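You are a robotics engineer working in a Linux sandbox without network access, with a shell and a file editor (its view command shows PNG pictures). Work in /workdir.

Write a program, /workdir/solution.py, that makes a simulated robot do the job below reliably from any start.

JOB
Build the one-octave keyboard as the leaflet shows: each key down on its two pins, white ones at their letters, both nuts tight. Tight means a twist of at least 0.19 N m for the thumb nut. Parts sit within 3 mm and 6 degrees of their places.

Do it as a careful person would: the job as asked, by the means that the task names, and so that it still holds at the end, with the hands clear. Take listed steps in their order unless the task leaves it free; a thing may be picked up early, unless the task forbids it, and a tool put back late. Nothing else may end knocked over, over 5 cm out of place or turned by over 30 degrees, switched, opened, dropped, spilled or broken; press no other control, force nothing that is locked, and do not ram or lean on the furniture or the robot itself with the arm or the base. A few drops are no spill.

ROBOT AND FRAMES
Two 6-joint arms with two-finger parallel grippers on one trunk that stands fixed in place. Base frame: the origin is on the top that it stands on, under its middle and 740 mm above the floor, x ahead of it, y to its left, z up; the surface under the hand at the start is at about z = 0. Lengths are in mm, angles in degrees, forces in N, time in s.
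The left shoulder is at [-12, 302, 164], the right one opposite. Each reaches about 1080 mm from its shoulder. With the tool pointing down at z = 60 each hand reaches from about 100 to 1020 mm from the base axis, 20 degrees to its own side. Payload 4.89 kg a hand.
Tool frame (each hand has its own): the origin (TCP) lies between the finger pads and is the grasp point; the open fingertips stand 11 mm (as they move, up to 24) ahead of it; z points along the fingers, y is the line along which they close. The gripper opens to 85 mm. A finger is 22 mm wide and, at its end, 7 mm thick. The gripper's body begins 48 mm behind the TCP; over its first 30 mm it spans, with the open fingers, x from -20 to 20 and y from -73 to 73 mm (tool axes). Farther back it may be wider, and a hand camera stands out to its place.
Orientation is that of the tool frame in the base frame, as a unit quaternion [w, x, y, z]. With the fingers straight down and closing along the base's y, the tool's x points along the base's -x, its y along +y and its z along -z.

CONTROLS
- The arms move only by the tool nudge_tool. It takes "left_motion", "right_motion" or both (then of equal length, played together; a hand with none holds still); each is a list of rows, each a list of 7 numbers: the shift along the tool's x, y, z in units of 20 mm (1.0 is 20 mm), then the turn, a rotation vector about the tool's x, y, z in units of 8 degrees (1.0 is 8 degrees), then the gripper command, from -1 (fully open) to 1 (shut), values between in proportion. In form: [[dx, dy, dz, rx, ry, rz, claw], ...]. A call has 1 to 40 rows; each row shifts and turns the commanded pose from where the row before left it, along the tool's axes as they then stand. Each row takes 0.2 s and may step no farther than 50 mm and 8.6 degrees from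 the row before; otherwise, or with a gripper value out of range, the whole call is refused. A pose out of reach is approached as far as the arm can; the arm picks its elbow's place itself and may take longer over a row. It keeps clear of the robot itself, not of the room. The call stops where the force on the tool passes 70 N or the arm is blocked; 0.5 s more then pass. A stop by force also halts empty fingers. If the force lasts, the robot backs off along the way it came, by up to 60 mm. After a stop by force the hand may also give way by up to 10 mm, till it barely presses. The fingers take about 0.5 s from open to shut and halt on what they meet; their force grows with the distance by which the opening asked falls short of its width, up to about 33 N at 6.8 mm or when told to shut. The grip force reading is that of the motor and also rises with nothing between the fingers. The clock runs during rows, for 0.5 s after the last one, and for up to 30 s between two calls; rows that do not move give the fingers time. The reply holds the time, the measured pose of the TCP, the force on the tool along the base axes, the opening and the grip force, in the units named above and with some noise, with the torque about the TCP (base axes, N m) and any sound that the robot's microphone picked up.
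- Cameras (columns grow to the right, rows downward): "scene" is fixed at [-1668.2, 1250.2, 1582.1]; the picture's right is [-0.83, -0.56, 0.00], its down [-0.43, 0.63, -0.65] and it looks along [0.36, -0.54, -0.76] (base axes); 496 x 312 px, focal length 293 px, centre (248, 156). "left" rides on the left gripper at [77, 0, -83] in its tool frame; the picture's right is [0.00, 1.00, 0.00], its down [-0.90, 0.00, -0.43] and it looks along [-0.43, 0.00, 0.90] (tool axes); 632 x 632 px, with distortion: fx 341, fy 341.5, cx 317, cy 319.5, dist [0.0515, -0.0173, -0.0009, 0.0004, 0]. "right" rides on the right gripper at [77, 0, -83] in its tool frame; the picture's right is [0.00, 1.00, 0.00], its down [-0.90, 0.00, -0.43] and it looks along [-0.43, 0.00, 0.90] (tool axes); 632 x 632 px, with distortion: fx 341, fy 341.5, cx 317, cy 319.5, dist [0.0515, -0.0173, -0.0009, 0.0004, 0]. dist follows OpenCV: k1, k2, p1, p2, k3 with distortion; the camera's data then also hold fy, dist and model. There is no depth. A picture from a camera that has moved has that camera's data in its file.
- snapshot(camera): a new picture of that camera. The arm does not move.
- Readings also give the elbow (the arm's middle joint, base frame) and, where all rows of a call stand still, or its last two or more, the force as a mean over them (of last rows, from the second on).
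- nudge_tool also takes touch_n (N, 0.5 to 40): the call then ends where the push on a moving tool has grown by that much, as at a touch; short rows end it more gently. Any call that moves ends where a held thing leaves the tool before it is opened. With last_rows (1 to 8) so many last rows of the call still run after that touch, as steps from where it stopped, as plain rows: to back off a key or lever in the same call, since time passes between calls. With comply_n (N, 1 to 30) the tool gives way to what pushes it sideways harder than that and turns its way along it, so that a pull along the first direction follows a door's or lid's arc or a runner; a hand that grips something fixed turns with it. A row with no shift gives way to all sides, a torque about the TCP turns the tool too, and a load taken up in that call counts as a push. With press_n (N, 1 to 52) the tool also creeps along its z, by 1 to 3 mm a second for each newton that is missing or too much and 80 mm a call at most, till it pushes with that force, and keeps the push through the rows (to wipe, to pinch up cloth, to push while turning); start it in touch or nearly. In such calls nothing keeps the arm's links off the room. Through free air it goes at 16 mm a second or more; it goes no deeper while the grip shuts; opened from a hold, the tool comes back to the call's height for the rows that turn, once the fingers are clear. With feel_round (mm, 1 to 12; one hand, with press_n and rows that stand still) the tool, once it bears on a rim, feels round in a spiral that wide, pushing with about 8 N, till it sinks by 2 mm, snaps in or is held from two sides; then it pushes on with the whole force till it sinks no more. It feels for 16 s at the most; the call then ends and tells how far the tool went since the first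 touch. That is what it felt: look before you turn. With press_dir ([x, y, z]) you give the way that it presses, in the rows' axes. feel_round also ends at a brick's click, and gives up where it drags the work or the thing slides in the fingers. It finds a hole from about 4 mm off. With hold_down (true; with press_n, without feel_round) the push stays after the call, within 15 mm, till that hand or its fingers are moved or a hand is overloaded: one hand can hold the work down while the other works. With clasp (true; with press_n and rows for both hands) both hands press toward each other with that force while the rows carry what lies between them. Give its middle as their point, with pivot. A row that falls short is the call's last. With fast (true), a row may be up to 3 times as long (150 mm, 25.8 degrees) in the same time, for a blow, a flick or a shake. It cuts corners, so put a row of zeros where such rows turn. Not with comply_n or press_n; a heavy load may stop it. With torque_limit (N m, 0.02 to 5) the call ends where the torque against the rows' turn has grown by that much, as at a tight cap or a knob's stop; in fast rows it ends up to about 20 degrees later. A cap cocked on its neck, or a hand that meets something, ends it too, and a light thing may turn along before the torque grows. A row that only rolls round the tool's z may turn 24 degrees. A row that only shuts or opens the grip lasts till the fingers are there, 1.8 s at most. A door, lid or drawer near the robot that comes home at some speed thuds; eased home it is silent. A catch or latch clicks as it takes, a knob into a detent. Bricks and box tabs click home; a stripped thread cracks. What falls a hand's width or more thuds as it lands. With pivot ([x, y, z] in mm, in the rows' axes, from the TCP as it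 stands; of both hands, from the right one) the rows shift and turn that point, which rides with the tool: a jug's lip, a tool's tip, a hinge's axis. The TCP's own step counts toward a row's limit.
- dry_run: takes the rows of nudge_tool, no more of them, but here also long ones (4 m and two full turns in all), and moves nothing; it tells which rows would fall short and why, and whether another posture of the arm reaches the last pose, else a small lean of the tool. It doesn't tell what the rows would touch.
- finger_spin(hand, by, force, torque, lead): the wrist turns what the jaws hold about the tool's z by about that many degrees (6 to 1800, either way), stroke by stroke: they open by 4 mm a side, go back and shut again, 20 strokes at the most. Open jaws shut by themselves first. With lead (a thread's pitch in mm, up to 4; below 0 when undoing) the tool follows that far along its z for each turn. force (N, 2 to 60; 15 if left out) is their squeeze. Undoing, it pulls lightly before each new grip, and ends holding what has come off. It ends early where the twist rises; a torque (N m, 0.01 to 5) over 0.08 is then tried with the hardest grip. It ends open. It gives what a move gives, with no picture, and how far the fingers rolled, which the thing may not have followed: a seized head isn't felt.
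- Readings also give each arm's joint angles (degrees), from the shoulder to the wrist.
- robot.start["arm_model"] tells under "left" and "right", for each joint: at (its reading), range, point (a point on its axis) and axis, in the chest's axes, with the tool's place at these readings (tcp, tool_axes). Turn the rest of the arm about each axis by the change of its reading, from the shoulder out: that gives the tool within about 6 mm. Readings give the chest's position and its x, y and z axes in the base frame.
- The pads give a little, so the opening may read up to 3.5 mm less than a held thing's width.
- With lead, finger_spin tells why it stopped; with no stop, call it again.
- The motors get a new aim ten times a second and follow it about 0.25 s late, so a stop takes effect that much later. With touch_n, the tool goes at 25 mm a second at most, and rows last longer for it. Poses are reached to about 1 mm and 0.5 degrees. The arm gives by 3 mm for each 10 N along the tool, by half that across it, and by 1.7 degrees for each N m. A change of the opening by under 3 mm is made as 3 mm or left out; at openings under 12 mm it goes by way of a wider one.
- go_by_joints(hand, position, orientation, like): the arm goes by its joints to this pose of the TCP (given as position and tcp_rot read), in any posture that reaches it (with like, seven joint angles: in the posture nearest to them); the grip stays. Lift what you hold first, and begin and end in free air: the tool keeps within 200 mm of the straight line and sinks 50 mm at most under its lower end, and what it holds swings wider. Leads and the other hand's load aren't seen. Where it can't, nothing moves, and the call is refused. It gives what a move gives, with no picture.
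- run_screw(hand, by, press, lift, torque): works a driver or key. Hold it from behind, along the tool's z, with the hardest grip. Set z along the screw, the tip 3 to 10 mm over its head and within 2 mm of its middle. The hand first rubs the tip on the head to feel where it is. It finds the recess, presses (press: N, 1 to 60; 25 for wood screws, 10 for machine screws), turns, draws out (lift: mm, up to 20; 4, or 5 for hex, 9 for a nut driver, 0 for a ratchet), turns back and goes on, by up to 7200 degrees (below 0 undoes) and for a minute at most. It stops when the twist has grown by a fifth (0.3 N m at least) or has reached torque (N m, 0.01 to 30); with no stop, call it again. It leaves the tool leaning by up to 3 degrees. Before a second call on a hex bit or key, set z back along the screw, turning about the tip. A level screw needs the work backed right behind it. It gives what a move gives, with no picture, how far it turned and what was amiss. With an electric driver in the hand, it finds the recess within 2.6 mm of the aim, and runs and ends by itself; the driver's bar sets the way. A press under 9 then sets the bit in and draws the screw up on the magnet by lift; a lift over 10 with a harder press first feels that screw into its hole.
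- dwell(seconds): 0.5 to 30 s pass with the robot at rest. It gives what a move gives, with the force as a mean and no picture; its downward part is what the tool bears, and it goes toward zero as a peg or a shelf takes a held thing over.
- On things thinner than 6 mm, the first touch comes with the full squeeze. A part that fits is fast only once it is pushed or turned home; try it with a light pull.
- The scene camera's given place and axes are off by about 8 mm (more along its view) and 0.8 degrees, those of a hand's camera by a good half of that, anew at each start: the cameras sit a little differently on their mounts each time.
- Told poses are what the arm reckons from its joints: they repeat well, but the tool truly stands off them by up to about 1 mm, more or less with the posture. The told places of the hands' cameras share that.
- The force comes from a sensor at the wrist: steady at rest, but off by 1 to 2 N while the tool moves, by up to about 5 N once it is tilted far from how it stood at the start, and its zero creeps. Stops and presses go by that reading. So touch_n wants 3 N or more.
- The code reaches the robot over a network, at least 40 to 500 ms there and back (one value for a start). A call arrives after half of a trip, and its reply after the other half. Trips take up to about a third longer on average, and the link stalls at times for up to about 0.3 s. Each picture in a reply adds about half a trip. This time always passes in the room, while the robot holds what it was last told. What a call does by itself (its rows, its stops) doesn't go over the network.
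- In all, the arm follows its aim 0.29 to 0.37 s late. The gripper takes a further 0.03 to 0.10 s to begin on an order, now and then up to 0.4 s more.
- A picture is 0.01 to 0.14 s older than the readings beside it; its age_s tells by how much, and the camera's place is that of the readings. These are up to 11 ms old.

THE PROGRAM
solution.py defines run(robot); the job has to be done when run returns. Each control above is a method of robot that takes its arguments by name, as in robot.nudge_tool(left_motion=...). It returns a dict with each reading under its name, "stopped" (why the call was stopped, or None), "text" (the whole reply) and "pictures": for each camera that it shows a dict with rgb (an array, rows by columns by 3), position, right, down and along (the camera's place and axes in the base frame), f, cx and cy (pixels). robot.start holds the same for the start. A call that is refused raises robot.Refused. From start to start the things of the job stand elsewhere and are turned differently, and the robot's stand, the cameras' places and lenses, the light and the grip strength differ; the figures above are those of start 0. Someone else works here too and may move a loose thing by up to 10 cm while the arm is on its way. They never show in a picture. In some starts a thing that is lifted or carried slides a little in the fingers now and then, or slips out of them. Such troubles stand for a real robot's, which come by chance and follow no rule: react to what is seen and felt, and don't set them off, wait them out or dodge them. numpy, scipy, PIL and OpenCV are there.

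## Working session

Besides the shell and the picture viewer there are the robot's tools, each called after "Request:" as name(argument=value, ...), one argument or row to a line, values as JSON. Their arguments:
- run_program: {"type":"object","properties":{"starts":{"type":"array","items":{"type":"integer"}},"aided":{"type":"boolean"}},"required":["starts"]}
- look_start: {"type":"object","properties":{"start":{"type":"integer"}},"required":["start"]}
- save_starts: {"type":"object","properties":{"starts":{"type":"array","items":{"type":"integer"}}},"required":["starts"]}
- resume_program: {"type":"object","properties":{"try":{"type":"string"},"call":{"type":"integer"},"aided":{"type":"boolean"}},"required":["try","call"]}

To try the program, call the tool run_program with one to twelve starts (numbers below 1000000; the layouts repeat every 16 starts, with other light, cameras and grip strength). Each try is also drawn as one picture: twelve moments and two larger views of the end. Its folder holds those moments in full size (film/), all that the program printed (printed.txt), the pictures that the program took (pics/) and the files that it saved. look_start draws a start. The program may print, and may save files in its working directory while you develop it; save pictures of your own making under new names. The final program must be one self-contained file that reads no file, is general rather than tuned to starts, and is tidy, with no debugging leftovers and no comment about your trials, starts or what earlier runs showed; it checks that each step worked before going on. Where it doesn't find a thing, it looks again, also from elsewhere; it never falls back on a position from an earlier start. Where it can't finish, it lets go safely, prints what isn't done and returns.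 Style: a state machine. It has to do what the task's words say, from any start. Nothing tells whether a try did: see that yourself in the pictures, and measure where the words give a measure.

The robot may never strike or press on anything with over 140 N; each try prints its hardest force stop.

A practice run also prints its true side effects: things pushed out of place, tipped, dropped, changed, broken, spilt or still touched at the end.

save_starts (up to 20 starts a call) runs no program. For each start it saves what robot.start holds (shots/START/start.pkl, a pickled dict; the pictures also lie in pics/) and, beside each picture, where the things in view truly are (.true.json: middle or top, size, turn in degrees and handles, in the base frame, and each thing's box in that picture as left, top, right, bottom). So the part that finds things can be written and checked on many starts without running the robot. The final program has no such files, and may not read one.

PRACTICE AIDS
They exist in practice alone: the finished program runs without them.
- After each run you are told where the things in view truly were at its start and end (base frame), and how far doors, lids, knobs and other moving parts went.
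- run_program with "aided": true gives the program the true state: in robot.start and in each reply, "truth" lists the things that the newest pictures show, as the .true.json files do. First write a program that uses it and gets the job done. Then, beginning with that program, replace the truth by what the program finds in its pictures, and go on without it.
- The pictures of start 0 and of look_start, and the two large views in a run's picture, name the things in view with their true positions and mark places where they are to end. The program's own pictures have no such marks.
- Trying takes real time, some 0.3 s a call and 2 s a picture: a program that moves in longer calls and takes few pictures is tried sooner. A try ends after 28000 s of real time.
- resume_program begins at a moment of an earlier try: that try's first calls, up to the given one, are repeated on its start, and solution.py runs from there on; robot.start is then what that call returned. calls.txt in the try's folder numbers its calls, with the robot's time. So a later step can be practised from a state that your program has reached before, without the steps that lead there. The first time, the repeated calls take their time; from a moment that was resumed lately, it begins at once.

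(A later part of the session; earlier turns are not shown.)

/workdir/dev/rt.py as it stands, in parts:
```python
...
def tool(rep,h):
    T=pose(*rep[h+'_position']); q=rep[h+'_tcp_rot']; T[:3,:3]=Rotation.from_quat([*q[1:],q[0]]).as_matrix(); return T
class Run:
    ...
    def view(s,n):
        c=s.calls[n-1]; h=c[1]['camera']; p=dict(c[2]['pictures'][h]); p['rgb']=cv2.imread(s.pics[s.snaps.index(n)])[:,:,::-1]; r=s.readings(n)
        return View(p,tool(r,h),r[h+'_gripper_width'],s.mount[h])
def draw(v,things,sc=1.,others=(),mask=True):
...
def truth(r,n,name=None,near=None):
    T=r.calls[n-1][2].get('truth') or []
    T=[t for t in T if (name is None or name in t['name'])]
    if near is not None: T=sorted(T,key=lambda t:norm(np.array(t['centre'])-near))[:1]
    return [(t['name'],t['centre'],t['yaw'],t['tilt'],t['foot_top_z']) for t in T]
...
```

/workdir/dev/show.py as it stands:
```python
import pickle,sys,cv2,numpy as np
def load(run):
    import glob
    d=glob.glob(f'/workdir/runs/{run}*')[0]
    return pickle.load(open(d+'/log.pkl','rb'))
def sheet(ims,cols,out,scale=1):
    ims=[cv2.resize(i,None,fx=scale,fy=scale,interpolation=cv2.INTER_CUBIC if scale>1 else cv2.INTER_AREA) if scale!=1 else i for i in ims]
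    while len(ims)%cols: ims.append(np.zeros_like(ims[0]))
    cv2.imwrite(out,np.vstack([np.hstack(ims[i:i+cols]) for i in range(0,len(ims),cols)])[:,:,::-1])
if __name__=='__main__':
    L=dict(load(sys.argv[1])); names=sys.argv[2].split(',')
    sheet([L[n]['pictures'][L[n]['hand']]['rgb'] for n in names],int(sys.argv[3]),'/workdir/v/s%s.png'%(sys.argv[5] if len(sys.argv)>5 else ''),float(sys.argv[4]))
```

```bash
cd /workdir; ls runs | tail -3; cat runs/015_start3/log.txt | grep -v -e ' scan ' -e 'dry.*every' -e '  miss' | cut -c1-230
```

```text
014_start3
015_start0
015_start3
3 frame 0.87 [ 365.8  -192.34    0.  ]
11 calibrated right 0.95 [ 1.18  2.42 -4.42 -0.12  0.23 -0.4 ] [ 366.71 -189.59   -0.  ] 1.71
24 calibrated left 0.97 [ 2.08  3.29 -9.61 -0.17 -0.16 -0.25] [ 365.22 -189.07    0.  ] 1.72
28 ===== the felt rail 49.9
28 plan 116 left [251.43 190.93   7.  ] [ 12.     0.    27.39   0.    -0.   180.  ]
31 pre-grasp 1.0 1.0 [-1.11 -0.37 -0.   -0.   -0.   -0.  ]
33 width 18.0 miss [-0.4  -0.35 -0.11  0.22  0.24  0.14]
36 in hand 0.9 [-0.   -0.45 -0.    0.    0.    0.05] 18.0
36   steady [1.   1.   1.   0.75] [-0.79 -0.35  0.16 -0.46]
36 frame 0.74 0.33 [-0.45 -0.27  0.    0.   -0.    0.01]
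39 down [ 0.13 -0.17  0.2   0.24 -0.08  0.1 ] [0.4, -0.7, 2.3] [0.21, -0.01, -0.01]
39   steady [1. 1. 1. 1.] [0.32 1.57 1.03 1.14]
42 check 0.96 0.95 [ 0.22 -0.19  0.51  0.01 -0.5  -0.2 ]
42 ===== the key C sharp 74.2
42 plan 98 right [305.11 -19.04  14.5 ] [62.   0.  27.5  0.  -0.   0. ]
46 pre-grasp 0.84 0.86 [ 0.24 -0.89 -0.    0.    0.   -0.04]
48 width 11.6 miss [-0.99  0.51  0.6   0.25 -0.33 -0.06]
51 in hand 0.93 [-1.15  0.11  0.    0.   -0.    0.16] 11.6
51   steady [1. 1. 1. 1. 1. 1.] [-0.06 -1.51 -0.23 -0.02  0.09  0.16]
51 frame 0.99 0.3 [ 1.78  0.14 -0.    0.    0.    0.04]
54 down [ 0.4  -0.01 -0.75 -0.12 -0.23 -0.12] [-0.5, 0.7, -1.2] [-0.12, -0.07, 0.0]
54   steady [0.67 1.   1.   0.86 1.   1.  ] [-1.51 -1.09  0.62  0.38 -0.16  0.99]
57 check 0.91 0.88 [ 0.36  0.02 -0.99  0.01 -0.54 -0.16]
57 ===== the key D sharp 98.8
57 plan 109 right [367.02 101.95  14.5 ] [62.   0.  27.5  0.  -0.   0. ]
60 pre-grasp 0.92 0.88 [ 0.56 -0.33 -0.    0.    0.   -0.22]
62 width 11.6 miss [ 0.27 -0.02 -0.2  -0.23  0.23  0.03]
63 stopped: stopped in row 3 (right hand): the held thing left the tool; the commanded pose is now the measured one
63 TROUBLE the right arm was stopped: stopped in row 3 (right hand): the held thing left the tool; the commanded pose is now the measured one
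63 DROPPED at [408.  100.7 132.6] 0.0
68 ===== the key D sharp 117.3
68 plan 111 right [350.28 137.71  14.5 ] [62.   0.  27.5  0.  -0.   0. ]
72 pre-grasp 0.88 0.88 [ 0.83  0.02 -0.    0.    0.    0.  ]
74 width 11.6 miss [-0.42  0.37  0.1  -0.   -0.   -0.  ]
77 in hand 0.85 [ 0.02  0.26 -0.   -0.    0.    0.14] 11.6
77   steady [1.   1.   0.75 1.   1.   1.  ] [-0.21 -1.95  0.11 -0.1  -0.12 -0.21]
77 frame 0.94 0.31 [ 0.22 -0.39 -0.    0.    0.   -0.04]
80 down [ 0.14  0.05  0.25 -0.11  0.22  0.35] [-0.8, 0.0, 0.4] [0.02, -0.19, -0.02]
80   steady [1.   0.83 1.   1.   1.   1.  ] [-1.99 -2.55  1.1   1.22 -1.53 -1.25]
83 check 0.9 0.9 [-0.12 -0.32 -1.13  0.05 -0.54  0.32]
83 ===== the key F sharp 142.3
83 plan 120 right [348.52  57.21  14.5 ] [22.   0.  27.5  0.  -0.   0. ]
86 pre-grasp 0.89 1.0 [ 1.52  0.06 -0.    0.    0.    0.21]
88 width 11.6 miss [ 0.14 -0.55 -0.2  -0.23 -0.23  0.07]
91 in hand 0.73 [-0.23  0.01 -0.    0.    0.    0.14] 11.6
91   steady [1.   1.   1.   0.89 0.83] [-1.98 -0.15  0.87  0.03  0.08]
91 frame 0.92 0.37 [-0.06 -0.17 -0.   -0.   -0.   -0.02]
94 down [ 0.14 -0.25  0.26 -0.23 -0.12 -0.19] [-0.2, 0.4, -0.9] [-0.07, -0.06, 0.0]
94   steady [1. 1. 1. 1. 1.] [-0.51  0.26 -0.23 -0.16 -0.06]
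97 check 0.87 0.93 [ 0.05 -0.05  0.15  0.01  0.62 -0.24]
97 ===== the key G sharp 160.8
97 plan 99 right [360.66  27.45  14.5 ] [62.   0.  27.5  0.  -0.   0. ]
100 pre-grasp 0.85 0.88 [ 0.72 -0.7  -0.    0.    0.    0.09]
102 width 11.6 miss [ 0.38 -0.44  0.3   0.11  0.23 -0.3 ]
105 in hand 0.81 [ 0.22 -0.07  0.   -0.   -0.   -0.01] 11.6
105   steady [0.83 1.   1.   0.92 1.   1.  ] [-2.27 -0.51 -0.04 -0.    0.17  1.24]
105 frame 0.92 0.27 [-0.03 -0.17 -0.   -0.    0.   -0.05]
108 down [ 0.12  0.44 -0.15  0.12  0.22  0.05] [-0.1, 0.3, -0.5] [-0.04, -0.01, -0.01]
108   steady [1. 1. 1. 1. 1. 1.] [-0.47  0.07  0.8  -0.54  0.47  1.35]
111 check 0.87 0.9 [ 0.22  0.21  0.04 -0.03 -0.15  0.1 ]
111 ===== the key A sharp 178.8
114 plan 105 right [381.58 102.06  14.5 ] [62.   0.  27.5  0.  -0.   0. ]
118 pre-grasp 0.88 0.86 [ 1.13 -0.16 -0.    0.    0.   -0.06]
120 width 11.6 miss [-0.89 -0.17 -0.8  -0.   -0.23  0.19]
123 in hand 0.76 [-0.9  -0.16 -0.    0.    0.    0.16] 11.6
123   steady [1. 1. 1. 1. 1. 1.] [-1.04 -1.61  0.23 -0.13 -0.22 -1.91]
123 frame 0.87 0.21 [-0.09 -0.09 -0.   -0.    0.   -0.01]
126 down [ 0.76 -0.09  0.48  0.11 -0.12 -0.11] [-0.4, -0.6, 0.0] [0.08, -0.08, -0.01]
126   steady [1. 1. 1. 1. 1. 0.] [ 0.66 -1.3   0.34  0.05 -0.46 -3.2 ]
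127 TROUBLE it did not go onto its guides
128 stopped: stopped in row 15 (right hand): the held thing left the tool; the commanded pose is now the measured one
128 TROUBLE the right arm was stopped: stopped in row 15 (right hand): the held thing left the tool; the commanded pose is now the measured one
128 DROPPED at [423.3 101.8  55.3] 0.0
134 ===== the key A sharp 220.6
134 plan 105 right [382.01 101.22  14.5 ] [62.   0.  27.5  0.  -0.   0. ]
138 pre-grasp 0.9 0.88 [ 0.54  0.06 -0.   -0.    0.    0.1 ]
140 width 11.6 miss [ 0.84 -0.7   1.4   0.11 -0.   -0.04]
143 in hand 0.74 [ 1.27  0.35  0.   -0.   -0.    0.11] 11.6
143   steady [1. 1. 1. 1. 1. 1.] [-1.87 -0.49  0.38  0.13  0.33  2.21]
143 frame 0.88 0.21 [-0.08  0.09 -0.   -0.    0.    0.04]
146 down [ 0.58  0.08  0.08  0.11 -0.13  0.38] [-0.7, 0.4, -1.0] [-0.04, -0.12, -0.04]
146   steady [1. 1. 1. 1. 1. 1.] [ 0.86 -0.59 -0.13  0.72 -0.23  2.66]
149 check 0.91 0.9 [-0.05 -0.52  1.45  0.05  0.38  0.23]
149 ===== the key C 245.0
149 plan 80 right [ 330.89 -399.57    9.  ] [62.    0.   31.49  0.   -0.    0.  ]
152 pre-grasp 1.0 0.71 [ 0.52  0.76 -0.    0.    0.   -0.01]
154 width 12.9 miss [-0.31 -0.3  -0.11  0.23  0.11 -0.07]
155 stopped: stopped in row 3 (right hand): the held thing left the tool; the commanded pose is now the measured one
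155 TROUBLE the right arm was stopped: stopped in row 3 (right hand): the held thing left the tool; the commanded pose is now the measured one
155 DROPPED at [ 399.1 -395.3  136.4] 0.0
159 ===== the key C 256.9
159 plan 81 right [ 340.56 -395.53    9.  ] [62.    0.   31.49  0.   -0.    0.  ]
162 pre-grasp 1.0 0.71 [ 0.3   0.1  -0.    0.    0.    0.03]
164 width 12.9 miss [ 0.4   0.11 -0.31  0.23  0.    0.12]
167 in hand 1.0 [ 0.47  0.23 -0.    0.   -0.    0.08] 12.9
167   steady [1. 1. 1. 1. 1. 1.] [-0.23 -0.46 -0.19 -0.05  0.06  0.1 ]
167 frame 0.97 0.18 [ 0.08  0.72 -0.    0.    0.    0.07]
170 down [ 0.12 -0.   -0.19 -0.04 -0.03  0.04] [-0.6, -0.3, -0.8] [0.05, -0.1, -0.01]
170   steady [1. 1. 1. 1. 1. 1.] [ 0.98 -1.72  0.52 -1.14 -1.02 -0.64]
173 check 0.95 0.73 [ 0.91 -0.6  -3.62  0.1  -1.54  0.14]
173 ===== the key D 276.2
173 plan 81 right [ 301.9  -595.34    9.  ] [62.    0.   31.49  0.   -0.    0.  ]
176 pre-grasp 1.0 0.71 [-0.31 -0.33 -0.    0.    0.   -0.05]
178 width 12.9 miss [-0.21  0.35  1.29 -0.12  0.11  0.06]
181 in hand 0.85 [ 0.16 -0.05  0.    0.   -0.    0.02] 12.9
181   steady [1. 1. 1. 1. 1. 1.] [ 0.15 -0.37 -0.25  0.46  2.26  0.15]
181 frame 0.97 0.23 [ 0.07 -0.16 -0.    0.    0.   -0.02]
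184 down [ 0.22 -0.51 -0.22  0.07 -0.15  0.12] [-0.5, 0.2, -1.4] [-0.03, -0.09, -0.01]
184   steady [1.   1.   0.92 1.   1.   1.  ] [-0.81  1.16 -0.75  1.23  1.44 -1.49]
187 check 0.95 0.73 [ 0.39 -0.32 -0.58  0.05 -0.35  0.19]
187 ===== the key E 295.6
187 plan 77 right [ 323.58 -485.04    9.  ] [62.    0.   31.49  0.   -0.    0.  ]
190 pre-grasp 0.99 0.71 [-0.13 -0.06 -0.    0.    0.   -0.01]
192 width 12.9 miss [ 0.48  0.02 -0.31  0.34  0.23 -0.  ]
195 in hand 1.0 [ 0.51  0.14 -0.    0.    0.    0.08] 12.9
195   steady [1. 1. 1. 1. 1. 1.] [-0.26 -0.96 -0.09  0.03 -0.4   0.2 ]
195 frame 0.95 0.24 [ 0.05 -0.14 -0.    0.    0.   -0.03]
199 down [ 0.22  0.65  2.05  0.42  0.76 -0.49] [0.8, -0.5, 1.5] [0.06, 0.33, 0.01]
199   steady [1.  1.  1.  1.  0.5 1. ] [ 1.17 -0.54  0.14 -0.46 -2.49  0.94]
202 check 1.0 0.73 [-0.58 -0.95  4.86  0.22  2.25 -0.22]
202 ===== the key F 315.0
202 plan 86 right [ 313.95 -344.31    9.  ] [40.   0.  31.5  0.  -0.   0. ]
205 pre-grasp 0.99 0.77 [ 0.2   0.17 -0.    0.    0.   -0.02]
207 width 12.2 miss [-0.25  0.09  0.7  -0.   -0.23 -0.11]
210 in hand 0.62 [-1.39  0.1  -0.   -0.   -0.   -0.05] 11.9
210   steady [1.   0.27 0.92 1.   0.25 1.  ] [-0.19 -2.53  0.09  0.27  4.   -0.03]
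210 TROUBLE it has slid in the fingers
212 stopped: stopped in row 8 (right hand): the force on the tool changed by as much as was asked; the commanded pose now lies on the row's line, as far along as the tool got
214 ===== the key F 333.0
214 plan 88 right [ 314.15 -344.14    9.  ] [40.   0.  31.5  0.  -0.   0. ]
217 pre-grasp 0.99 0.77 [-0.2  -0.27 -0.   -0.    0.    0.13]
219 width 11.9 miss [-0.45  0.37  0.4   0.34 -0.    0.14]
222 in hand 0.77 [-0.44 -0.14  0.    0.   -0.    0.12] 11.9
222   steady [1.   0.73 1.   1.   1.   1.  ] [-0.06 -0.56 -0.22  0.04  1.55 -0.08]
222 frame 0.96 0.25 [-0.06  0.05 -0.   -0.    0.    0.01]
225 down [ 0.62 -0.39  1.72 -0.04 -0.15  0.01] [-2.1, -2.1, 4.3] [0.08, 0.02, -0.01]
225   steady [1. 1. 1. 1. 1. 1.] [-1.33  0.9  -1.09  0.6   0.06  0.02]
228 check 1.0 0.77 [ 0.63  0.29 -3.17 -0.04 -1.36 -0.05]
228 ===== the key G 349.0
228 plan 87 right [ 345.99 -670.56    9.  ] [62.   0.  31.5  0.  -0.   0. ]
231 pre-grasp 1.0 0.69 [-0.64 -0.18 -0.   -0.    0.    0.02]
233 width 12.2 miss [-0.21 -0.12  0.1  -0.02  0.23  0.08]
236 in hand 0.87 [ 0.5   0.04  0.    0.   -0.    0.22] 12.2
236   steady [1.   1.   0.92 0.8  0.75 1.  ] [ 0.14 -0.05 -0.24 -0.08  0.8  -0.01]
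236 frame 0.93 0.22 [ 0.12 -0.08 -0.   -0.    0.   -0.07]
241 down [ 0.16  0.1   0.41 -0.16 -0.03  0.07] [0.4, 0.5, -0.4] [-0.06, 0.0, 0.0]
241   steady [1.   1.   1.   1.   1.   0.75] [ 0.18 -0.57  0.54 -0.47 -1.35 -2.68]
244 check 0.98 0.71 [ 0.64 -0.22 -3.08  0.05 -1.28  0.14]
244 ===== the key A 370.6
244 plan 73 right [ 322.03 -438.83    9.  ] [62.   0.  31.5  0.  -0.   0. ]
247 pre-grasp 1.0 0.71 [ 0.11  0.05 -0.   -0.    0.   -0.02]
249 width 12.2 miss [ 0.05 -0.12 -0.2  -0.    0.11 -0.05]
252 in hand 0.98 [ 0.24 -0.13 -0.    0.    0.   -0.  ] 11.9
252   steady [1. 1. 1. 1. 1. 1.] [-0.04 -0.51 -0.24  0.12 -0.94  0.19]
252 frame 0.99 0.18 [-0.16 -0.36 -0.   -0.    0.    0.01]
257 down [-0.32  0.27 -0.06  0.42  0.08 -0.18] [-0.5, -0.3, -0.9] [0.01, -0.1, 0.02]
257   steady [1. 1. 1. 1. 1. 1.] [-1.14  0.79 -0.91  0.78 -1.21  0.69]
260 check 1.0 0.72 [-0.24  0.46 -0.92 -0.04 -0.46 -0.05]
260 ===== the key B 390.2
260 plan 70 right [ 267.83 -541.82    9.  ] [62.   0.  31.5  0.  -0.   0. ]
263 pre-grasp 0.98 0.69 [-0.36 -0.41 -0.   -0.    0.   -0.05]
265 width 12.2 miss [-0.49 -0.6  -0.3   0.11  0.23 -0.12]
268 in hand 0.94 [-0.43 -0.09 -0.    0.    0.   -0.03] 12.2
268   steady [1.   1.   0.91 0.82 1.   1.  ] [-0.15 -0.42 -0.09  0.   -0.27  0.18]
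268 frame 0.84 0.13 [-0.1  -0.33  0.   -0.    0.    0.05]
271 down [ 0.52 -0.24 -0.31  0.08 -0.03  0.21] [-1.0, -0.6, -1.1] [0.08, -0.17, -0.02]
271   steady [1. 1. 1. 1. 1. 1.] [-2.2   2.03 -1.81  1.5  -0.6  -0.03]
274 check 1.0 0.75 [ 0.52 -0.15 -0.48  0.   -0.22  0.07]
274 ===== the stop rail 408.3
274 plan 118 left [398.54 266.03   7.  ] [-12.     0.    27.24   0.    -0.     0.  ]
278 pre-grasp 0.92 1.0 [-0.19  0.27  0.    0.    0.    0.06]
280 width 22.1 miss [ 0.22  0.68  0.14  0.   -0.    0.03]
283 in hand 0.86 [-0.86  0.01 -0.    0.   -0.   -0.06] 22.1
283   steady [0.96 1.   1.  ] [-0.26 -0.29 -0.18]
283 frame 0.65 0.12 [-0.11  1.16 -0.    0.   -0.   -0.02]
285 stopped: stopped in row 4 (left hand): the force on the tool changed by as much as was asked; the commanded pose now lies on the row's line, as far along as the tool got
286 down [ 0.12  0.28 25.12  0.09 -0.25  0.03] [0.3, -0.6, 1.1] [0.0, 0.04, 0.02]
286   steady [0.88 1.   1.  ] [-1.04  0.18 -2.22]
287 TROUBLE it did not go onto its guides
291 ===== the stop rail 438.1
291 plan 118 left [398.34 266.29   7.  ] [-12.     0.    27.24   0.    -0.     0.  ]
294 pre-grasp 0.92 1.0 [ 1.08  0.3  -0.    0.    0.    0.15]
296 width 22.1 miss [ 0.02  0.13  0.14 -0.11 -0.12 -0.17]
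299 in hand 0.86 [-1.01  0.35 -0.    0.   -0.   -0.08] 22.1
299   steady [1. 1. 1.] [-0.27 -0.43 -0.1 ]
299 frame 0.87 0.11 [-1.18 -0.02 -0.    0.   -0.    0.  ]
304 down [-0.07  0.52  0.7   0.42 -0.09 -0.16] [0.5, -1.2, 1.6] [0.07, 0.03, 0.02]
304   steady [0.73 1.   0.  ] [ 0.73 -0.87 -3.25]
305 TROUBLE it did not go onto its guides
309 ===== the stop rail 467.0
309 plan 118 left [399.4  266.66   7.  ] [-12.     0.    27.24   0.    -0.     0.  ]
312 pre-grasp 0.93 1.0 [ 0.62 -0.05 -0.    0.    0.    0.22]
314 width 22.1 miss [-0.14 -0.23 -0.16 -0.13  0.34  0.05]
316 stopped: stopped in row 3 (left hand): the held thing left the tool; the commanded pose is now the measured one
316 TROUBLE the left arm was stopped: stopped in row 3 (left hand): the held thing left the tool; the commanded pose is now the measured one
316 DROPPED at [389.7 176.3 132.4] 0.0
320 ===== the stop rail 479.2
320 plan 119 left [400.51 244.39   7.  ] [-12.     0.    27.24   0.    -0.     0.  ]
323 pre-grasp 0.92 1.0 [-0.09  0.11 -0.    0.    0.   -0.02]
325 width 22.1 miss [-0.38  0.25 -0.36  0.12 -0.11 -0.19]
328 in hand 0.89 [-0.01  0.04 -0.    0.   -0.   -0.17] 22.1
328   steady [1. 1. 1.] [-0.27 -0.47 -0.17]
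328 frame 0.79 0.12 [-0.2  -0.08  0.    0.   -0.   -0.  ]
331 down [ 0.16  0.15  1.09 -0.23 -0.08 -0.17] [-0.1, -0.3, 1.1] [-0.05, -0.04, 0.03]
331   steady [0.96 1.   1.  ] [-0.46  0.19  0.91]
334 check 0.94 0.96 [ 0.79 -0.47  0.45  0.06  0.26 -0.22]
334 ===== the left nut 499.1
334 plan 99 left [144.58  83.93   6.5 ] [ 0.    0.   27.07  0.   -0.    0.  ]
334 plan 101 left [144.58  83.93   6.5 ] [ 0.    0.   27.07  0.   -0.   30.  ]
334 plan 101 left [144.58  83.93   6.5 ] [  0.     0.    27.07  -0.    -0.   -30.  ]
334 plan 101 right [144.58  83.93   6.5 ] [ 0.    0.   27.07  0.   -0.    0.  ]
338 pre-grasp 0.97 1.0 [ 0.41  0.18  0.   -0.   -0.    1.21]
340 width 25.8 miss [ 0.09 -0.11  0.37 -0.11 -0.12 -0.28]
343 in hand 0.86 [ 0.83  0.39  0.   -0.    0.    0.  ] 25.8
343   steady [] []
343 frame 0.82 0.09 [1.56 0.26 0.   0.   0.   0.  ]
345 stopped: stopped in row 5 (right hand): the force on the tool changed by as much as was asked; the commanded pose now lies on the row's line, as far along as the tool got
346 down [ 0.15  0.02  6.54 -0.    0.1  -0.1 ] [-2.1, -0.5, 0.2] [0.03, -0.22, -0.01]
347 {'stopped': None, 'time': 587.6, 'fingers rolled': 1020.0, 'strokes': 7, 'truth': [{'name': 'key frame', 'centre': [350.0, -190.0, 39.0], 'size': [236.0, 300.0, 77.0], 'yaw': -88.0, 'tilt': 0, 'foot_top_z': [0.0, 77.0]}, {'nam
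348 {'stopped': None, 'time': 648.5, 'fingers rolled': 900.0, 'strokes': 6, 'truth': [{'name': 'key frame', 'centre': [349.0, -189.0, 39.0], 'size': [236.0, 300.0, 77.0], 'yaw': -88.0, 'tilt': 0, 'foot_top_z': [0.0, 77.0]}, {'name
349 {'stopped': 'the twist at the wrist rose to the torque asked for', 'time': 683.0, 'fingers rolled': 256.0, 'strokes': 4, 'truth': [{'name': 'key frame', 'centre': [349.0, -189.0, 39.0], 'size': [236.0, 300.0, 77.0], 'yaw': -88
351 ===== the right nut 684.0
353 plan 70 right [  49.41 -128.42    6.5 ] [ 0.    0.   27.07  0.   -0.    0.  ]
356 pre-grasp 0.94 1.0 [-0.27  0.68  0.   -0.   -0.    1.76]
358 width 25.2 miss [-0.19  1.03 -0.43  0.11  0.23  0.15]
361 in hand 0.91 [-1.5   0.29 -0.    0.    0.    0.  ] 25.2
361   steady [] []
361 frame 0.85 0.09 [-0.62  0.62 -0.    0.    0.    0.15]
364 stopped: stopped in row 3 (right hand): the force on the tool changed by as much as was asked; the commanded pose now lies on the row's line, as far along as the tool got
365 down [ 0.6  -0.25 12.85 -0.   -0.01  0.22] [-1.4, 0.2, -0.1] [-0.01, -0.21, -0.02]
366 {'stopped': 'the grip shut on nothing', 'time': 724.5, 'fingers rolled': 150.0, 'strokes': 2, 'truth': [{'name': 'key frame', 'centre': [349.0, -189.0, 39.0], 'size': [236.0, 300.0, 77.0], 'yaw': -88.0, 'tilt': 0, 'foot_top_z'
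371 cpu 49.05
```

```bash
cd /workdir && cat runs/015_start0/log.txt | grep -v -e 'dry.*every' -e '  miss' -e width | cut -c1-170 | awk '!/ steady \[1\. 1\. 1\. 1\. 1\. 1\.\]/' | sed -n '1,200p' | grep -v -e pre-grasp.1.0 -e ' plan ' | cut -c1-150 | tail -95; python3 - <<'E'
import pickle
s,c=pickle.load(open('runs/015_start3/calls.pkl','rb'))
for i in (346,347,348): r=c[i][2]; print(r['time'],r['right_position'],r['right_ft_torque'],r['right_gripper_width'],r['right_joint angles'][-1]); 
print(c[348][2]['text'][-400:])
E
```

```text
77 frame 0.9 0.35 [ 0.18 -0.2  -0.    0.    0.   -0.02]
82 down [-0.18  0.23  0.1   0.23 -0.01 -0.24] [0.1, 0.5, 1.0] [-0.03, -0.02, 0.02]
82   steady [1.   1.   1.   1.   0.82 1.  ] [-0.8  -1.4   0.54  0.43 -0.45 -1.2 ]
85 check 0.93 0.93 [-0.34 -0.01 -1.37  0.01 -0.66 -0.14]
85 ===== the key F sharp 122.3
88 pre-grasp 0.84 0.9 [-1.03  0.24 -0.   -0.   -0.   -0.24]
93 in hand 0.81 [ 0.66 -0.09 -0.   -0.   -0.    0.2 ] 11.5
93   steady [1.   1.   1.   1.   0.91 1.  ] [-2.24 -0.14  0.5  -0.02  0.21  0.14]
93 frame 0.91 0.33 [-0.4   0.02 -0.   -0.    0.   -0.02]
96 down [-0.1  -0.5  -0.07 -0.12  0.11  0.28] [-0.1, 0.2, 0.8] [0.03, 0.0, -0.03]
96   steady [0.44 1.   1.   0.91 0.82 1.  ] [-2.91  0.51  0.41 -0.51  0.47 -0.02]
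97 TROUBLE it did not go onto its guides
101 ===== the key F sharp 146.8
104 pre-grasp 0.76 0.92 [ 0.    0.09 -0.   -0.    0.   -0.15]
109 in hand 0.77 [ 0.57 -0.4   0.    0.   -0.    0.11] 11.5
109   steady [0.89 1.   1.   1.   1.   0.75] [-2.34 -0.14  0.3  -0.12  0.26  0.64]
109 frame 0.9 0.33 [ 0.12 -0.21  0.   -0.   -0.   -0.03]
114 down [ 0.35  0.45  0.2  -0.23 -0.01 -0.36] [-0.2, 0.2, 1.7] [0.07, 0.16, -0.01]
114   steady [1.   1.   1.   1.   0.92 1.  ] [-1.35 -1.23  0.68  0.28 -0.29 -0.18]
117 check 0.94 0.93 [ 0.    0.7   0.22 -0.06 -0.15 -0.35]
117 ===== the key G sharp 165.5
121 pre-grasp 0.97 0.84 [-2.14  0.76 -0.    0.    0.   -0.24]
126 in hand 0.89 [-1.14  0.21  0.    0.   -0.    0.13] 11.5
126 frame 0.9 0.26 [-0.98  0.98 -0.   -0.    0.   -0.21]
129 down [ 0.62  0.24 -0.1  -0.12 -0.01  0.1 ] [-0.1, 0.2, 1.7] [-0.02, 0.01, -0.01]
129   steady [0.33 1.   1.   0.92 1.   0.75] [-3.09  0.94  0.22 -0.81  1.09  0.35]
130 TROUBLE it did not go onto its guides
134 ===== the key G sharp 195.1
137 pre-grasp 0.88 0.88 [-0.16  0.58 -0.    0.    0.   -0.15]
142 in hand 0.87 [-0.01  0.35 -0.    0.    0.    0.16] 11.5
142   steady [0.83 1.   0.5  1.   1.   1.  ] [-0.22 -1.38  1.75 -0.11 -0.04 -0.27]
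142 frame 0.89 0.26 [ 0.2   0.24 -0.   -0.    0.   -0.  ]
146 down [-0.2   0.68  0.43  0.11  0.11  0.02] [0.1, 0.7, 0.9] [-0.13, 0.09, 0.03]
146   steady [0.33 1.   0.75 0.93 1.   0.75] [-2.93 -1.26  0.91  0.37 -0.55 -0.7 ]
147 TROUBLE it did not go onto its guides
151 ===== the key G sharp 219.2
154 pre-grasp 0.9 0.86 [-0.04  0.49 -0.    0.    0.   -0.12]
159 in hand 0.84 [ 0.41  0.5   0.   -0.   -0.    0.15] 11.5
159   steady [0.83 1.   0.75 1.   1.   1.  ] [-0.22 -1.37 -0.07 -0.03  0.04  1.36]
159 frame 0.87 0.26 [-0.15  0.16 -0.   -0.    0.    0.01]
162 down [ 0.01 -0.42  0.2   0.11 -0.01 -0.  ] [0.8, -0.1, 0.4] [0.01, 0.1, 0.02]
162   steady [0.5  1.   1.   0.8  1.   0.75] [-2.58  0.04  0.8  -0.54  0.74  1.3 ]
165 check 0.85 0.88 [ 0.17 -0.01 -0.59 -0.01 -0.36 -0.16]
165 ===== the key A sharp 235.0
168 pre-grasp 0.94 0.86 [-2.12  2.45 -0.   -0.    0.    0.5 ]
173 in hand 0.87 [-0.31  0.23  0.    0.   -0.    0.17] 11.5
173   steady [0.83 1.   0.5  1.   1.   1.  ] [-0.29 -1.47  1.37 -0.02  0.02  0.2 ]
173 frame 0.81 0.21 [-0.01 -0.3  -0.   -0.    0.    0.01]
176 down [ 0.06 -0.2   0.1  -0.11 -0.01 -0.21] [0.3, 0.0, -0.3] [-0.01, 0.03, 0.03]
176   steady [0.5  1.   1.   0.77 1.   1.  ] [-1.94  1.26  0.71 -0.91  1.14  0.22]
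179 check 0.88 0.9 [-0.05  0.2   0.66 -0.03  0.19 -0.33]
179 ===== the key C 251.7
187 in hand 0.55 [-1.05  0.5  -0.   -0.    0.   -0.1 ] 12.9
187   steady [1.   0.57 1.   1.   0.   1.  ] [-1.84 -2.75 -0.91 -0.62  0.    1.23]
187 TROUBLE it has slid in the fingers
191 ===== the key C 269.4
199 in hand 1.0 [-0.49  0.61 -0.    0.    0.    0.09] 12.9
199 frame 0.94 0.18 [-0.35  0.62 -0.    0.    0.    0.04]
202 down [-0.26  0.61  0.35 -0.02  0.08 -0.22] [-0.2, -0.3, 0.1] [-0.1, -0.04, 0.06]
205 check 0.98 0.72 [ 0.45 -0.19 -2.33  0.04 -0.91  0.34]
205 ===== the key D 284.8
208 pre-grasp 0.11 0.71 [-0.7   1.72 -0.   -0.   -0.   -1.88]
210 scan 296.39 -500.06 [628, 643] G(271,-548) D(359,-487) E(375,-374) B(382,-436) A(295,-333) F(307,-234) nut(191,84) nut(202,216) stop rail(300,370)
210 TROUBLE it is not where it was seen
210 ===== the key D 292.0
218 in hand 0.98 [ 0.38  0.22  0.    0.   -0.    0.18] 12.9
218 frame 0.99 0.22 [ 0.28 -0.44 -0.    0.    0.    0.02]
221 down [-0.09  0.07 -0.57 -0.14  0.08 -0.03] [0.3, 0.4, -0.5] [-0.06, 0.02, 0.04]
224 check 0.98 0.71 [ 0.09  0.26 -0.47  0.02 -0.24 -0.01]
224 ===== the key E 310.6
232 in hand 0.83 [ 0.15  0.51  0.   -0.   -0.    0.06] 12.9
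232   steady [1.   1.   0.93 0.89 0.75 1.  ] [-0.16 -0.33  0.01  0.    1.64 -0.06]
232 frame 0.95 0.24 [ 0.35  0.35 -0.    0.    0.   -0.01]
237 down [ 0.27  0.08 -0.04 -0.02 -0.26  0.2 ] [0.3, 0.7, -0.6] [-0.09, 0.0, 0.02]
237   steady [1.   1.   0.87 1.   0.75 1.  ] [-1.27  1.34 -0.67  0.58 -0.75 -1.25]
240 check 0.98 0.71 [ 0.28  0.26 -0.9   0.01 -0.22  0.02]
240 ===== the key F 329.7
247 stopped: stopped in row 1 (right hand): the held thing left the tool; the commanded pose is now the measured one
247 TROUBLE the right arm was stopped: stopped in row 1 (right hand): the held thing left the tool; the commanded pose is now the measured one
247 DROPPED at [ 408.  -214.9  137.2] 0.0
251 scan 408.1 -214.5 [628, 643] B(382,-436) A(295,-333) G(271,-548) nut(191,84) nut(202,216) stop rail(300,370)
251 ===== the key F 341.0
253 scan 330 -77.86 [628, 643] A(295,-333) nut(189,85) key(319,-219) B(382,-436) G(271,-548) nut(202,216) stop rail(300,370)
255 scan 330 -277.86 [628, 643] A(295,-333) B(382,-436) G(271,-548) nut(189,85) key(319,-219) nut(202,216) stop rail(300,370)
258 scan 330 122.14 [628, 643] nut(201,216) nut(190,83) key(363,-220) A(295,-333) B(382,-436) G(271,-548) stop rail(300,370)
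261 scan 330 -477.86 [628, 643] G(271,-548) B(382,-436) A(296,-333) sharp(319,-217) nut(201,216) nut(190,83) stop rail(300,370)
264 scan 330 322.14 [628, 663] nut(191,84) nut(202,216) stop rail(300,370) G(271,-548) B(382,-436) A(296,-333) sharp(319,-217)
267 scan 200 -77.86 [628, 663] A(295,-333) nut(189,86) nut(201,218) B(382,-436) stop rail(300,370) G(271,-548)
269 scan 200 -277.86 [628, 663] G(271,-548) B(382,-436) A(295,-333) nut(189,86) nut(201,218) stop rail(300,370)
272 scan 200 122.14 [628, 663] stop rail(300,370) nut(201,216) nut(190,84) key(256,-225) G(271,-548) B(382,-436) A(295,-333)
275 scan 200 -477.86 [630, 663] G(271,-548) stop rail(300,370) nut(201,216) nut(190,84) B(382,-436)
278 scan 200 322.14 [630, 663] nut(191,85) stop rail(300,370) G(271,-548) B(382,-436)
278 TROUBLE it was not found
278 ===== the key F 395.7
278 cpu 51.82
587.6 [391.7, -88.5, 97.2] [0.05, -0.14, -0.02] 38.4 146.6
648.5 [390.8, -87.8, 96.1] [0.09, -0.14, -0.03] 38.4 146.7
683.0 [389.6, -88.0, 96.2] [0.04, -0.15, -0.02] 38.4 0.4
: [-1.08, 0.02, -1.25]
right_ft_torque: [0.04, -0.15, -0.02]
right_gripper_width: 38.4
right_gripper_force: 0.1
right_joint angles: [28.3, 6.2, 0.0, 123.0, 128.7, 89.5, 0.4]
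right_elbow: [97.0, -392.2, 587.1]
chest position: [0.0, 0.0, 163.8]
chest axes: [[1.0, 0.0, 0.0], [0.0, 1.0, 0.0], [0.0, 0.0, 1.0]]
fingers rolled: 256.0
strokes: 4
stopped: the twist at the wrist rose to the torque asked for
```

View /workdir/runs/015_start3/film.png

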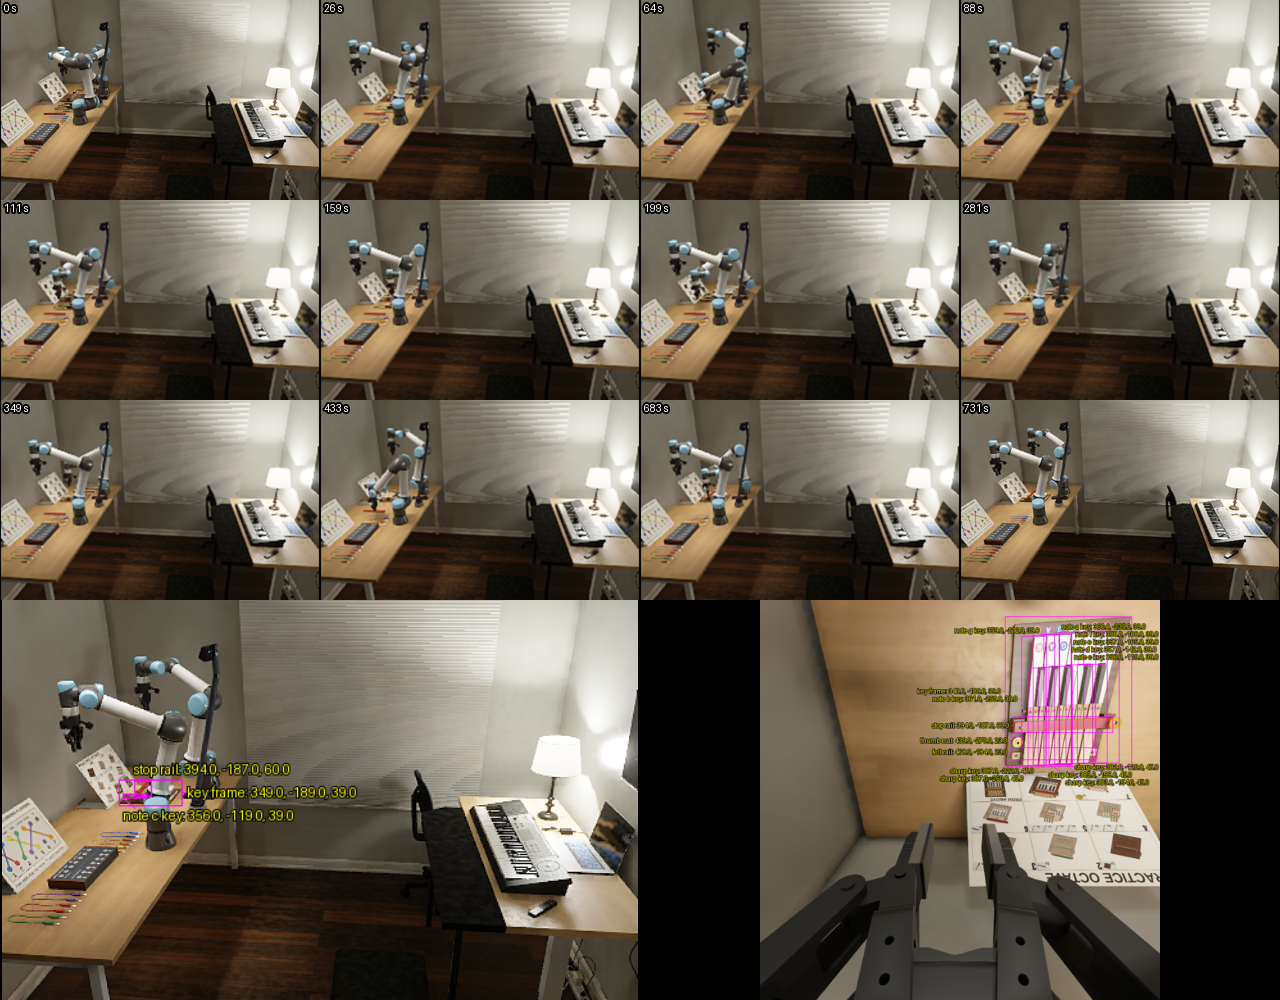

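```bash
cd /workdir/dev && cat > t7.py <<'E'
from rt import *
r=Run('015_start3'); ims=[]
for n in (210,222,283,286,343,346,361,365): 
    print(n,r.calls[n-1][1],r.view(n).tool[:3,3],truth(r,n,near=r.view(n).tool[:3,3]-(0,0,22)),truth(r,n,'frame'),truth(r,n,'note f'))
r0=Run('015_start0'); print(r0.view(187).tool[:3,3],truth(r0,187,'note c'),truth(r0,199,'note c'),truth(r0,251,'note f'))
for n in (283,343,346,361,365):
    ims.append(draw(r.view(n),[],mask=False))
ims.append(draw(r0.view(251),[],mask=False))
sheet(ims,3,'../v/s1.png')
E
python3 t7.py
```

```text
210 {'camera': 'right'} [ 405.  -182.9  143.8] [('note f key', [359.0, -190.0, 115.0], -89.0, 5, [96.0, 135.0])] [('key frame', [350.0, -190.0, 39.0], -88.0, 0, [0.0, 77.0])] [('note f key', [359.0, -190.0, 115.0], -89.0, 5, [96.0, 135.0])]
222 {'camera': 'right'} [ 405.  -182.6  144.4] [('note f key', [359.0, -189.0, 120.0], -88.0, 3, [104.0, 135.0])] [('key frame', [350.0, -190.0, 39.0], -88.0, 0, [0.0, 77.0])] [('note f key', [359.0, -189.0, 120.0], -88.0, 3, [104.0, 135.0])]
283 {'camera': 'left'} [ 395.6 -178.1  131.1] [('stop rail', [396.0, -189.0, 111.0], 92.0, 0, [104.0, 119.0])] [('key frame', [350.0, -190.0, 39.0], -88.0, 0, [0.0, 77.0])] [('note f key', [359.0, -189.0, 39.0], -89.0, 0, [30.0, 48.0])]
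286 {'camera': 'left'} [ 396.3 -177.   104.3] [('stop rail', [397.0, -189.0, 84.0], 92.0, 0, [77.0, 91.0])] [('key frame', [350.0, -190.0, 39.0], -88.0, 0, [0.0, 77.0])] [('note f key', [359.0, -189.0, 39.0], -89.0, 0, [30.0, 48.0])]
343 {'camera': 'right'} [392.5 -88.1 131.6] [('thumb nut', [392.0, -88.0, 111.0], -112.0, 1, [105.0, 118.0])] [('key frame', [350.0, -190.0, 39.0], -88.0, 0, [0.0, 77.0])] [('note f key', [359.0, -189.0, 39.0], -89.0, 0, [30.0, 48.0])]
346 {'camera': 'right'} [393.  -88.4  99.6] [('thumb nut', [392.0, -89.0, 79.0], -112.0, 0, [73.0, 86.0])] [('key frame', [350.0, -190.0, 39.0], -88.0, 0, [0.0, 77.0])] [('note f key', [359.0, -189.0, 39.0], -88.0, 0, [30.0, 48.0])]
361 {'camera': 'right'} [ 399.7 -287.   131.8] [('thumb nut', [398.0, -287.0, 109.0], 47.0, 0, [103.0, 116.0])] [('key frame', [349.0, -189.0, 39.0], -88.0, 0, [0.0, 77.0])] [('note f key', [358.0, -188.0, 39.0], -88.0, 0, [30.0, 48.0])]
365 {'camera': 'right'} [ 401.3 -287.7  105.9] [('thumb nut', [400.0, -287.0, 84.0], 48.0, 0, [77.0, 90.0])] [('key frame', [349.0, -189.0, 39.0], -88.0, 0, [0.0, 77.0])] [('note f key', [358.0, -188.0, 39.0], -88.0, 0, [30.0, 48.0])]
[381.   -2.2 144.8] [('note c key', [315.0, -8.0, 114.0], -89.0, 6, [90.0, 138.0])] [('note c key', [315.0, -8.0, 121.0], -89.0, 2, [107.0, 135.0])] [('note f key', [334.0, -214.0, 9.0], 92.0, 179, [-2.0, 20.0])]
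```

View /workdir/v/s1.png

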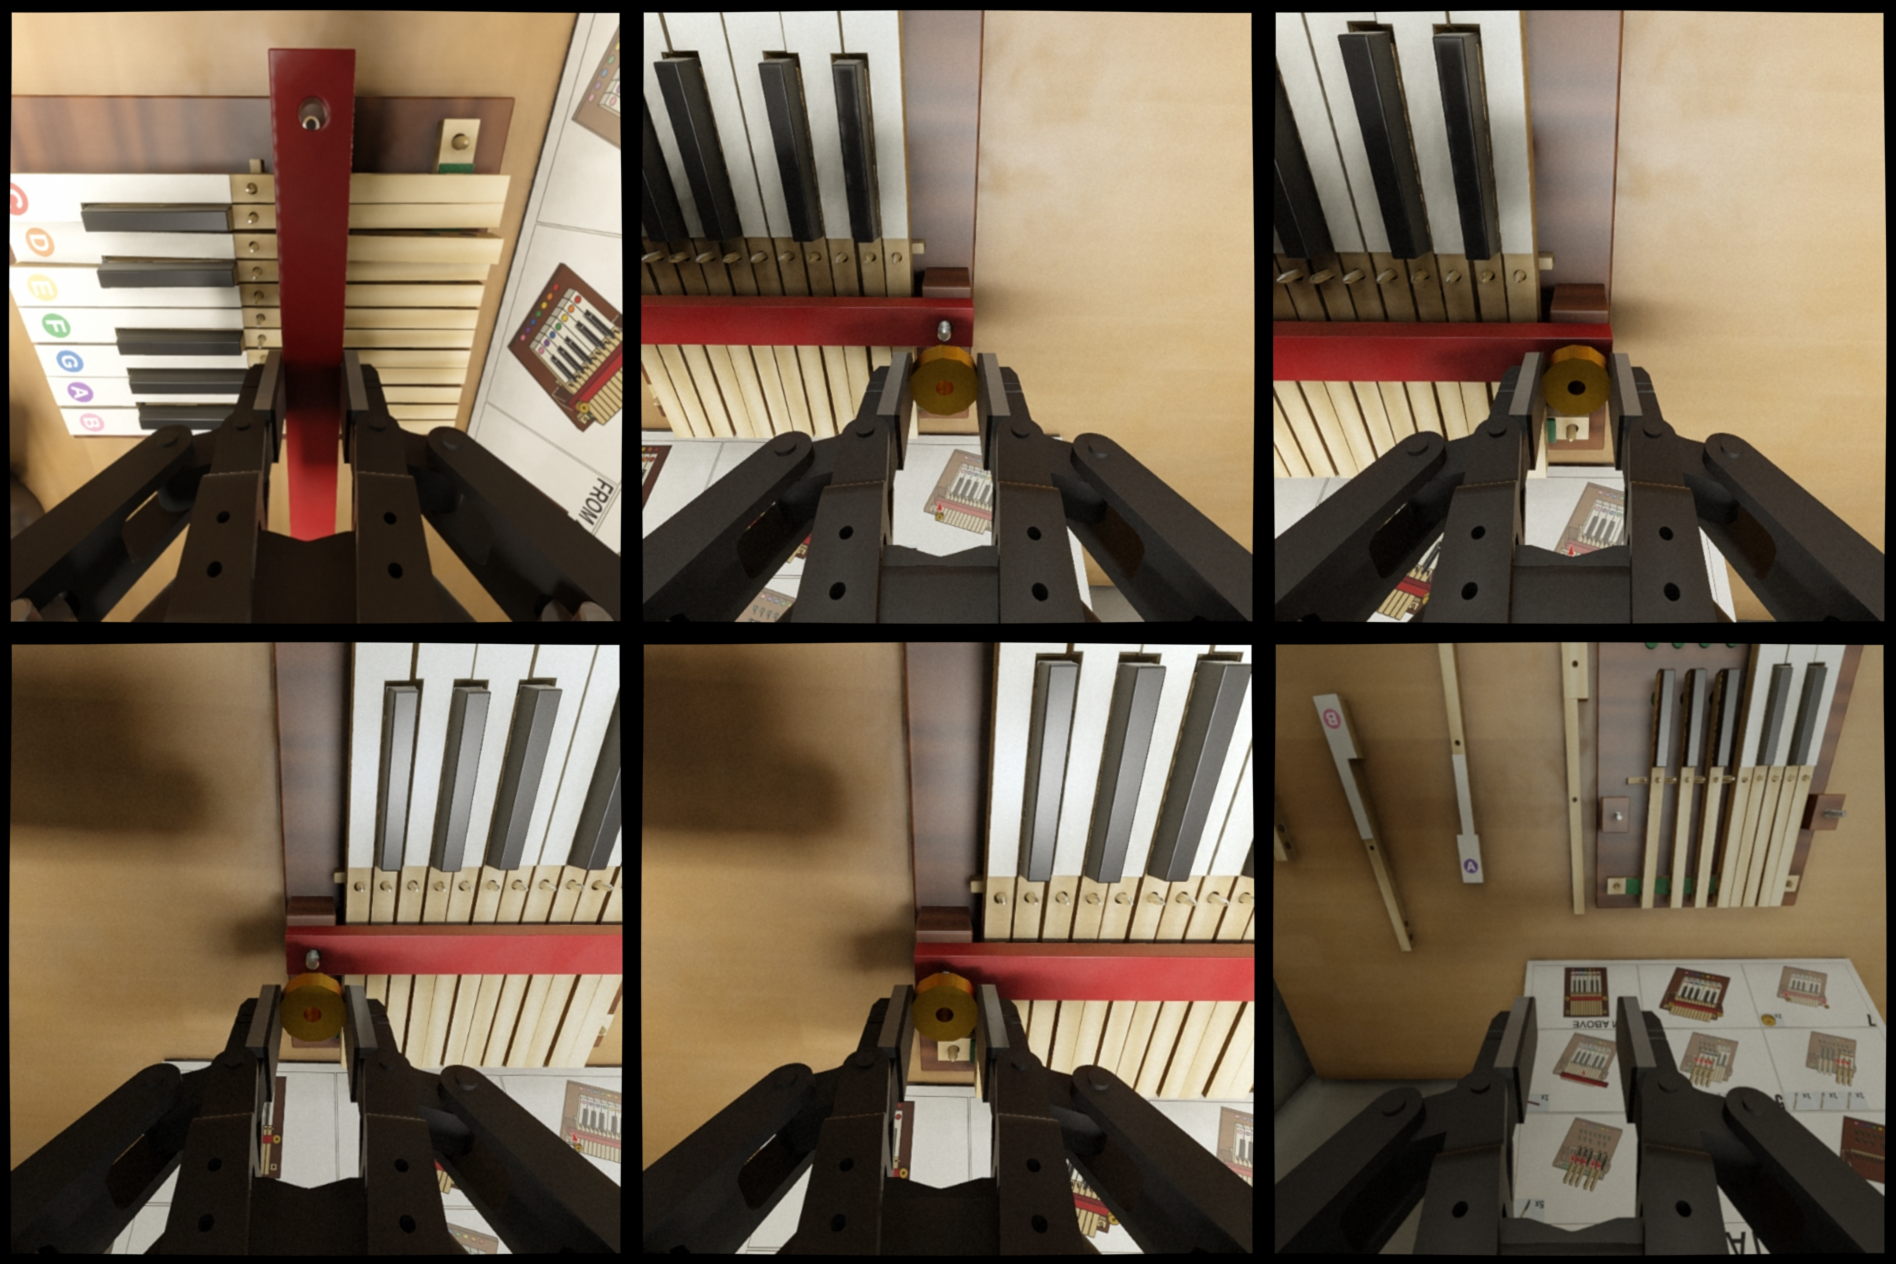

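```bash
cd /workdir && ls -l --time-style=full-iso runs/015_start3/ runs/015_start0/ | cut -c24-; ls -l --time-style=full-iso runs/015_start3/pics/*.png | awk '{print $7,$9}' | sed -n '1p;4p;20p;50p;80p;88p;92p;$p'; head -5 runs/015_start3/calls.txt | cut -c1-200; python3 -c "
import cv2; print(cv2.__version__, hasattr(cv2,'createLineSegmentDetector')); import numpy as np; print(cv2.createLineSegmentDetector().detect(np.zeros((50,50),np.uint8)))"; python3 - <<'E'
import pickle
s,c=pickle.load(open('/workdir/runs/015_start3/calls.pkl','rb'))
print({k:v for k,v in c[62][2].items() if k in('sound','sounds','heard')}, [l for l in c[62][2]['text'].split('\n') if not l.startswith(('left','right','chest'))])
print([ (i+1,[l for l in r['text'].split('\n') if 'sound' in l or 'thud' in l or 'click' in l]) for i,(n,k,r) in enumerate(c) if 'thud' in r['text'] or 'click' in r['text'] or 'sound' in r['text']])
E
```

```text
t 1055813 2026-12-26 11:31:57.756649607 +0000 calls.pkl
t    6013 1970-01-01 00:00:00.000000000 +0000 calls.txt
t    4096 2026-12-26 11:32:15.760648799 +0000 film
t 1386934 1970-01-01 00:00:00.000000000 +0000 film.png
t   13305 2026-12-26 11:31:57.736649608 +0000 log.txt
t    4096 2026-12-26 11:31:56.471385809 +0000 pics
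t      20 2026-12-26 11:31:57.736649608 +0000 printed.txt
t   53970 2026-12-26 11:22:27.505827081 +0000 solution.py
t   45669 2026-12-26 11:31:57.736404570 +0000 states.pkl



t 1469822 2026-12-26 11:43:05.220619632 +0000 calls.pkl
t    8095 1970-01-01 00:00:00.000000000 +0000 calls.txt
t    4096 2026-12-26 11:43:30.220618509 +0000 film
t 1324160 1970-01-01 00:00:00.000000000 +0000 film.png
t   27891 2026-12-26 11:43:05.196619633 +0000 log.txt
t   12288 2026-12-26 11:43:02.470302472 +0000 pics
t       0 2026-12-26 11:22:34.449755811 +0000 printed.txt
t   53970 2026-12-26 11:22:33.920643703 +0000 solution.py
t   43562 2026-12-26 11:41:46.686433625 +0000 states.pkl
00:00:00.000000000 runs/015_start3/pics/000_left.png
00:00:00.000000000 runs/015_start3/pics/004_right.png
00:00:00.000000000 runs/015_start3/pics/054_left.png
00:00:00.000000000 runs/015_start3/pics/183_right.png
00:00:00.000000000 runs/015_start3/pics/308_right.png
00:00:00.000000000 runs/015_start3/pics/346_left.png
00:00:00.000000000 runs/015_start3/pics/367_left.png
00:00:00.000000000 runs/015_start3/pics/419_right.png
1 3.2 s nudge_tool
2 6.0 s nudge_tool
3 6.2 s snapshot
4 9.8 s nudge_tool
5 10.0 s snapshot
4.12.0 True
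(None, None, None, None)
{} ['time: 109.3', 'stopped in row 3 (right hand): the held thing left the tool; the commanded pose is now the measured one']
[(316, ['heard: thud'])]
```

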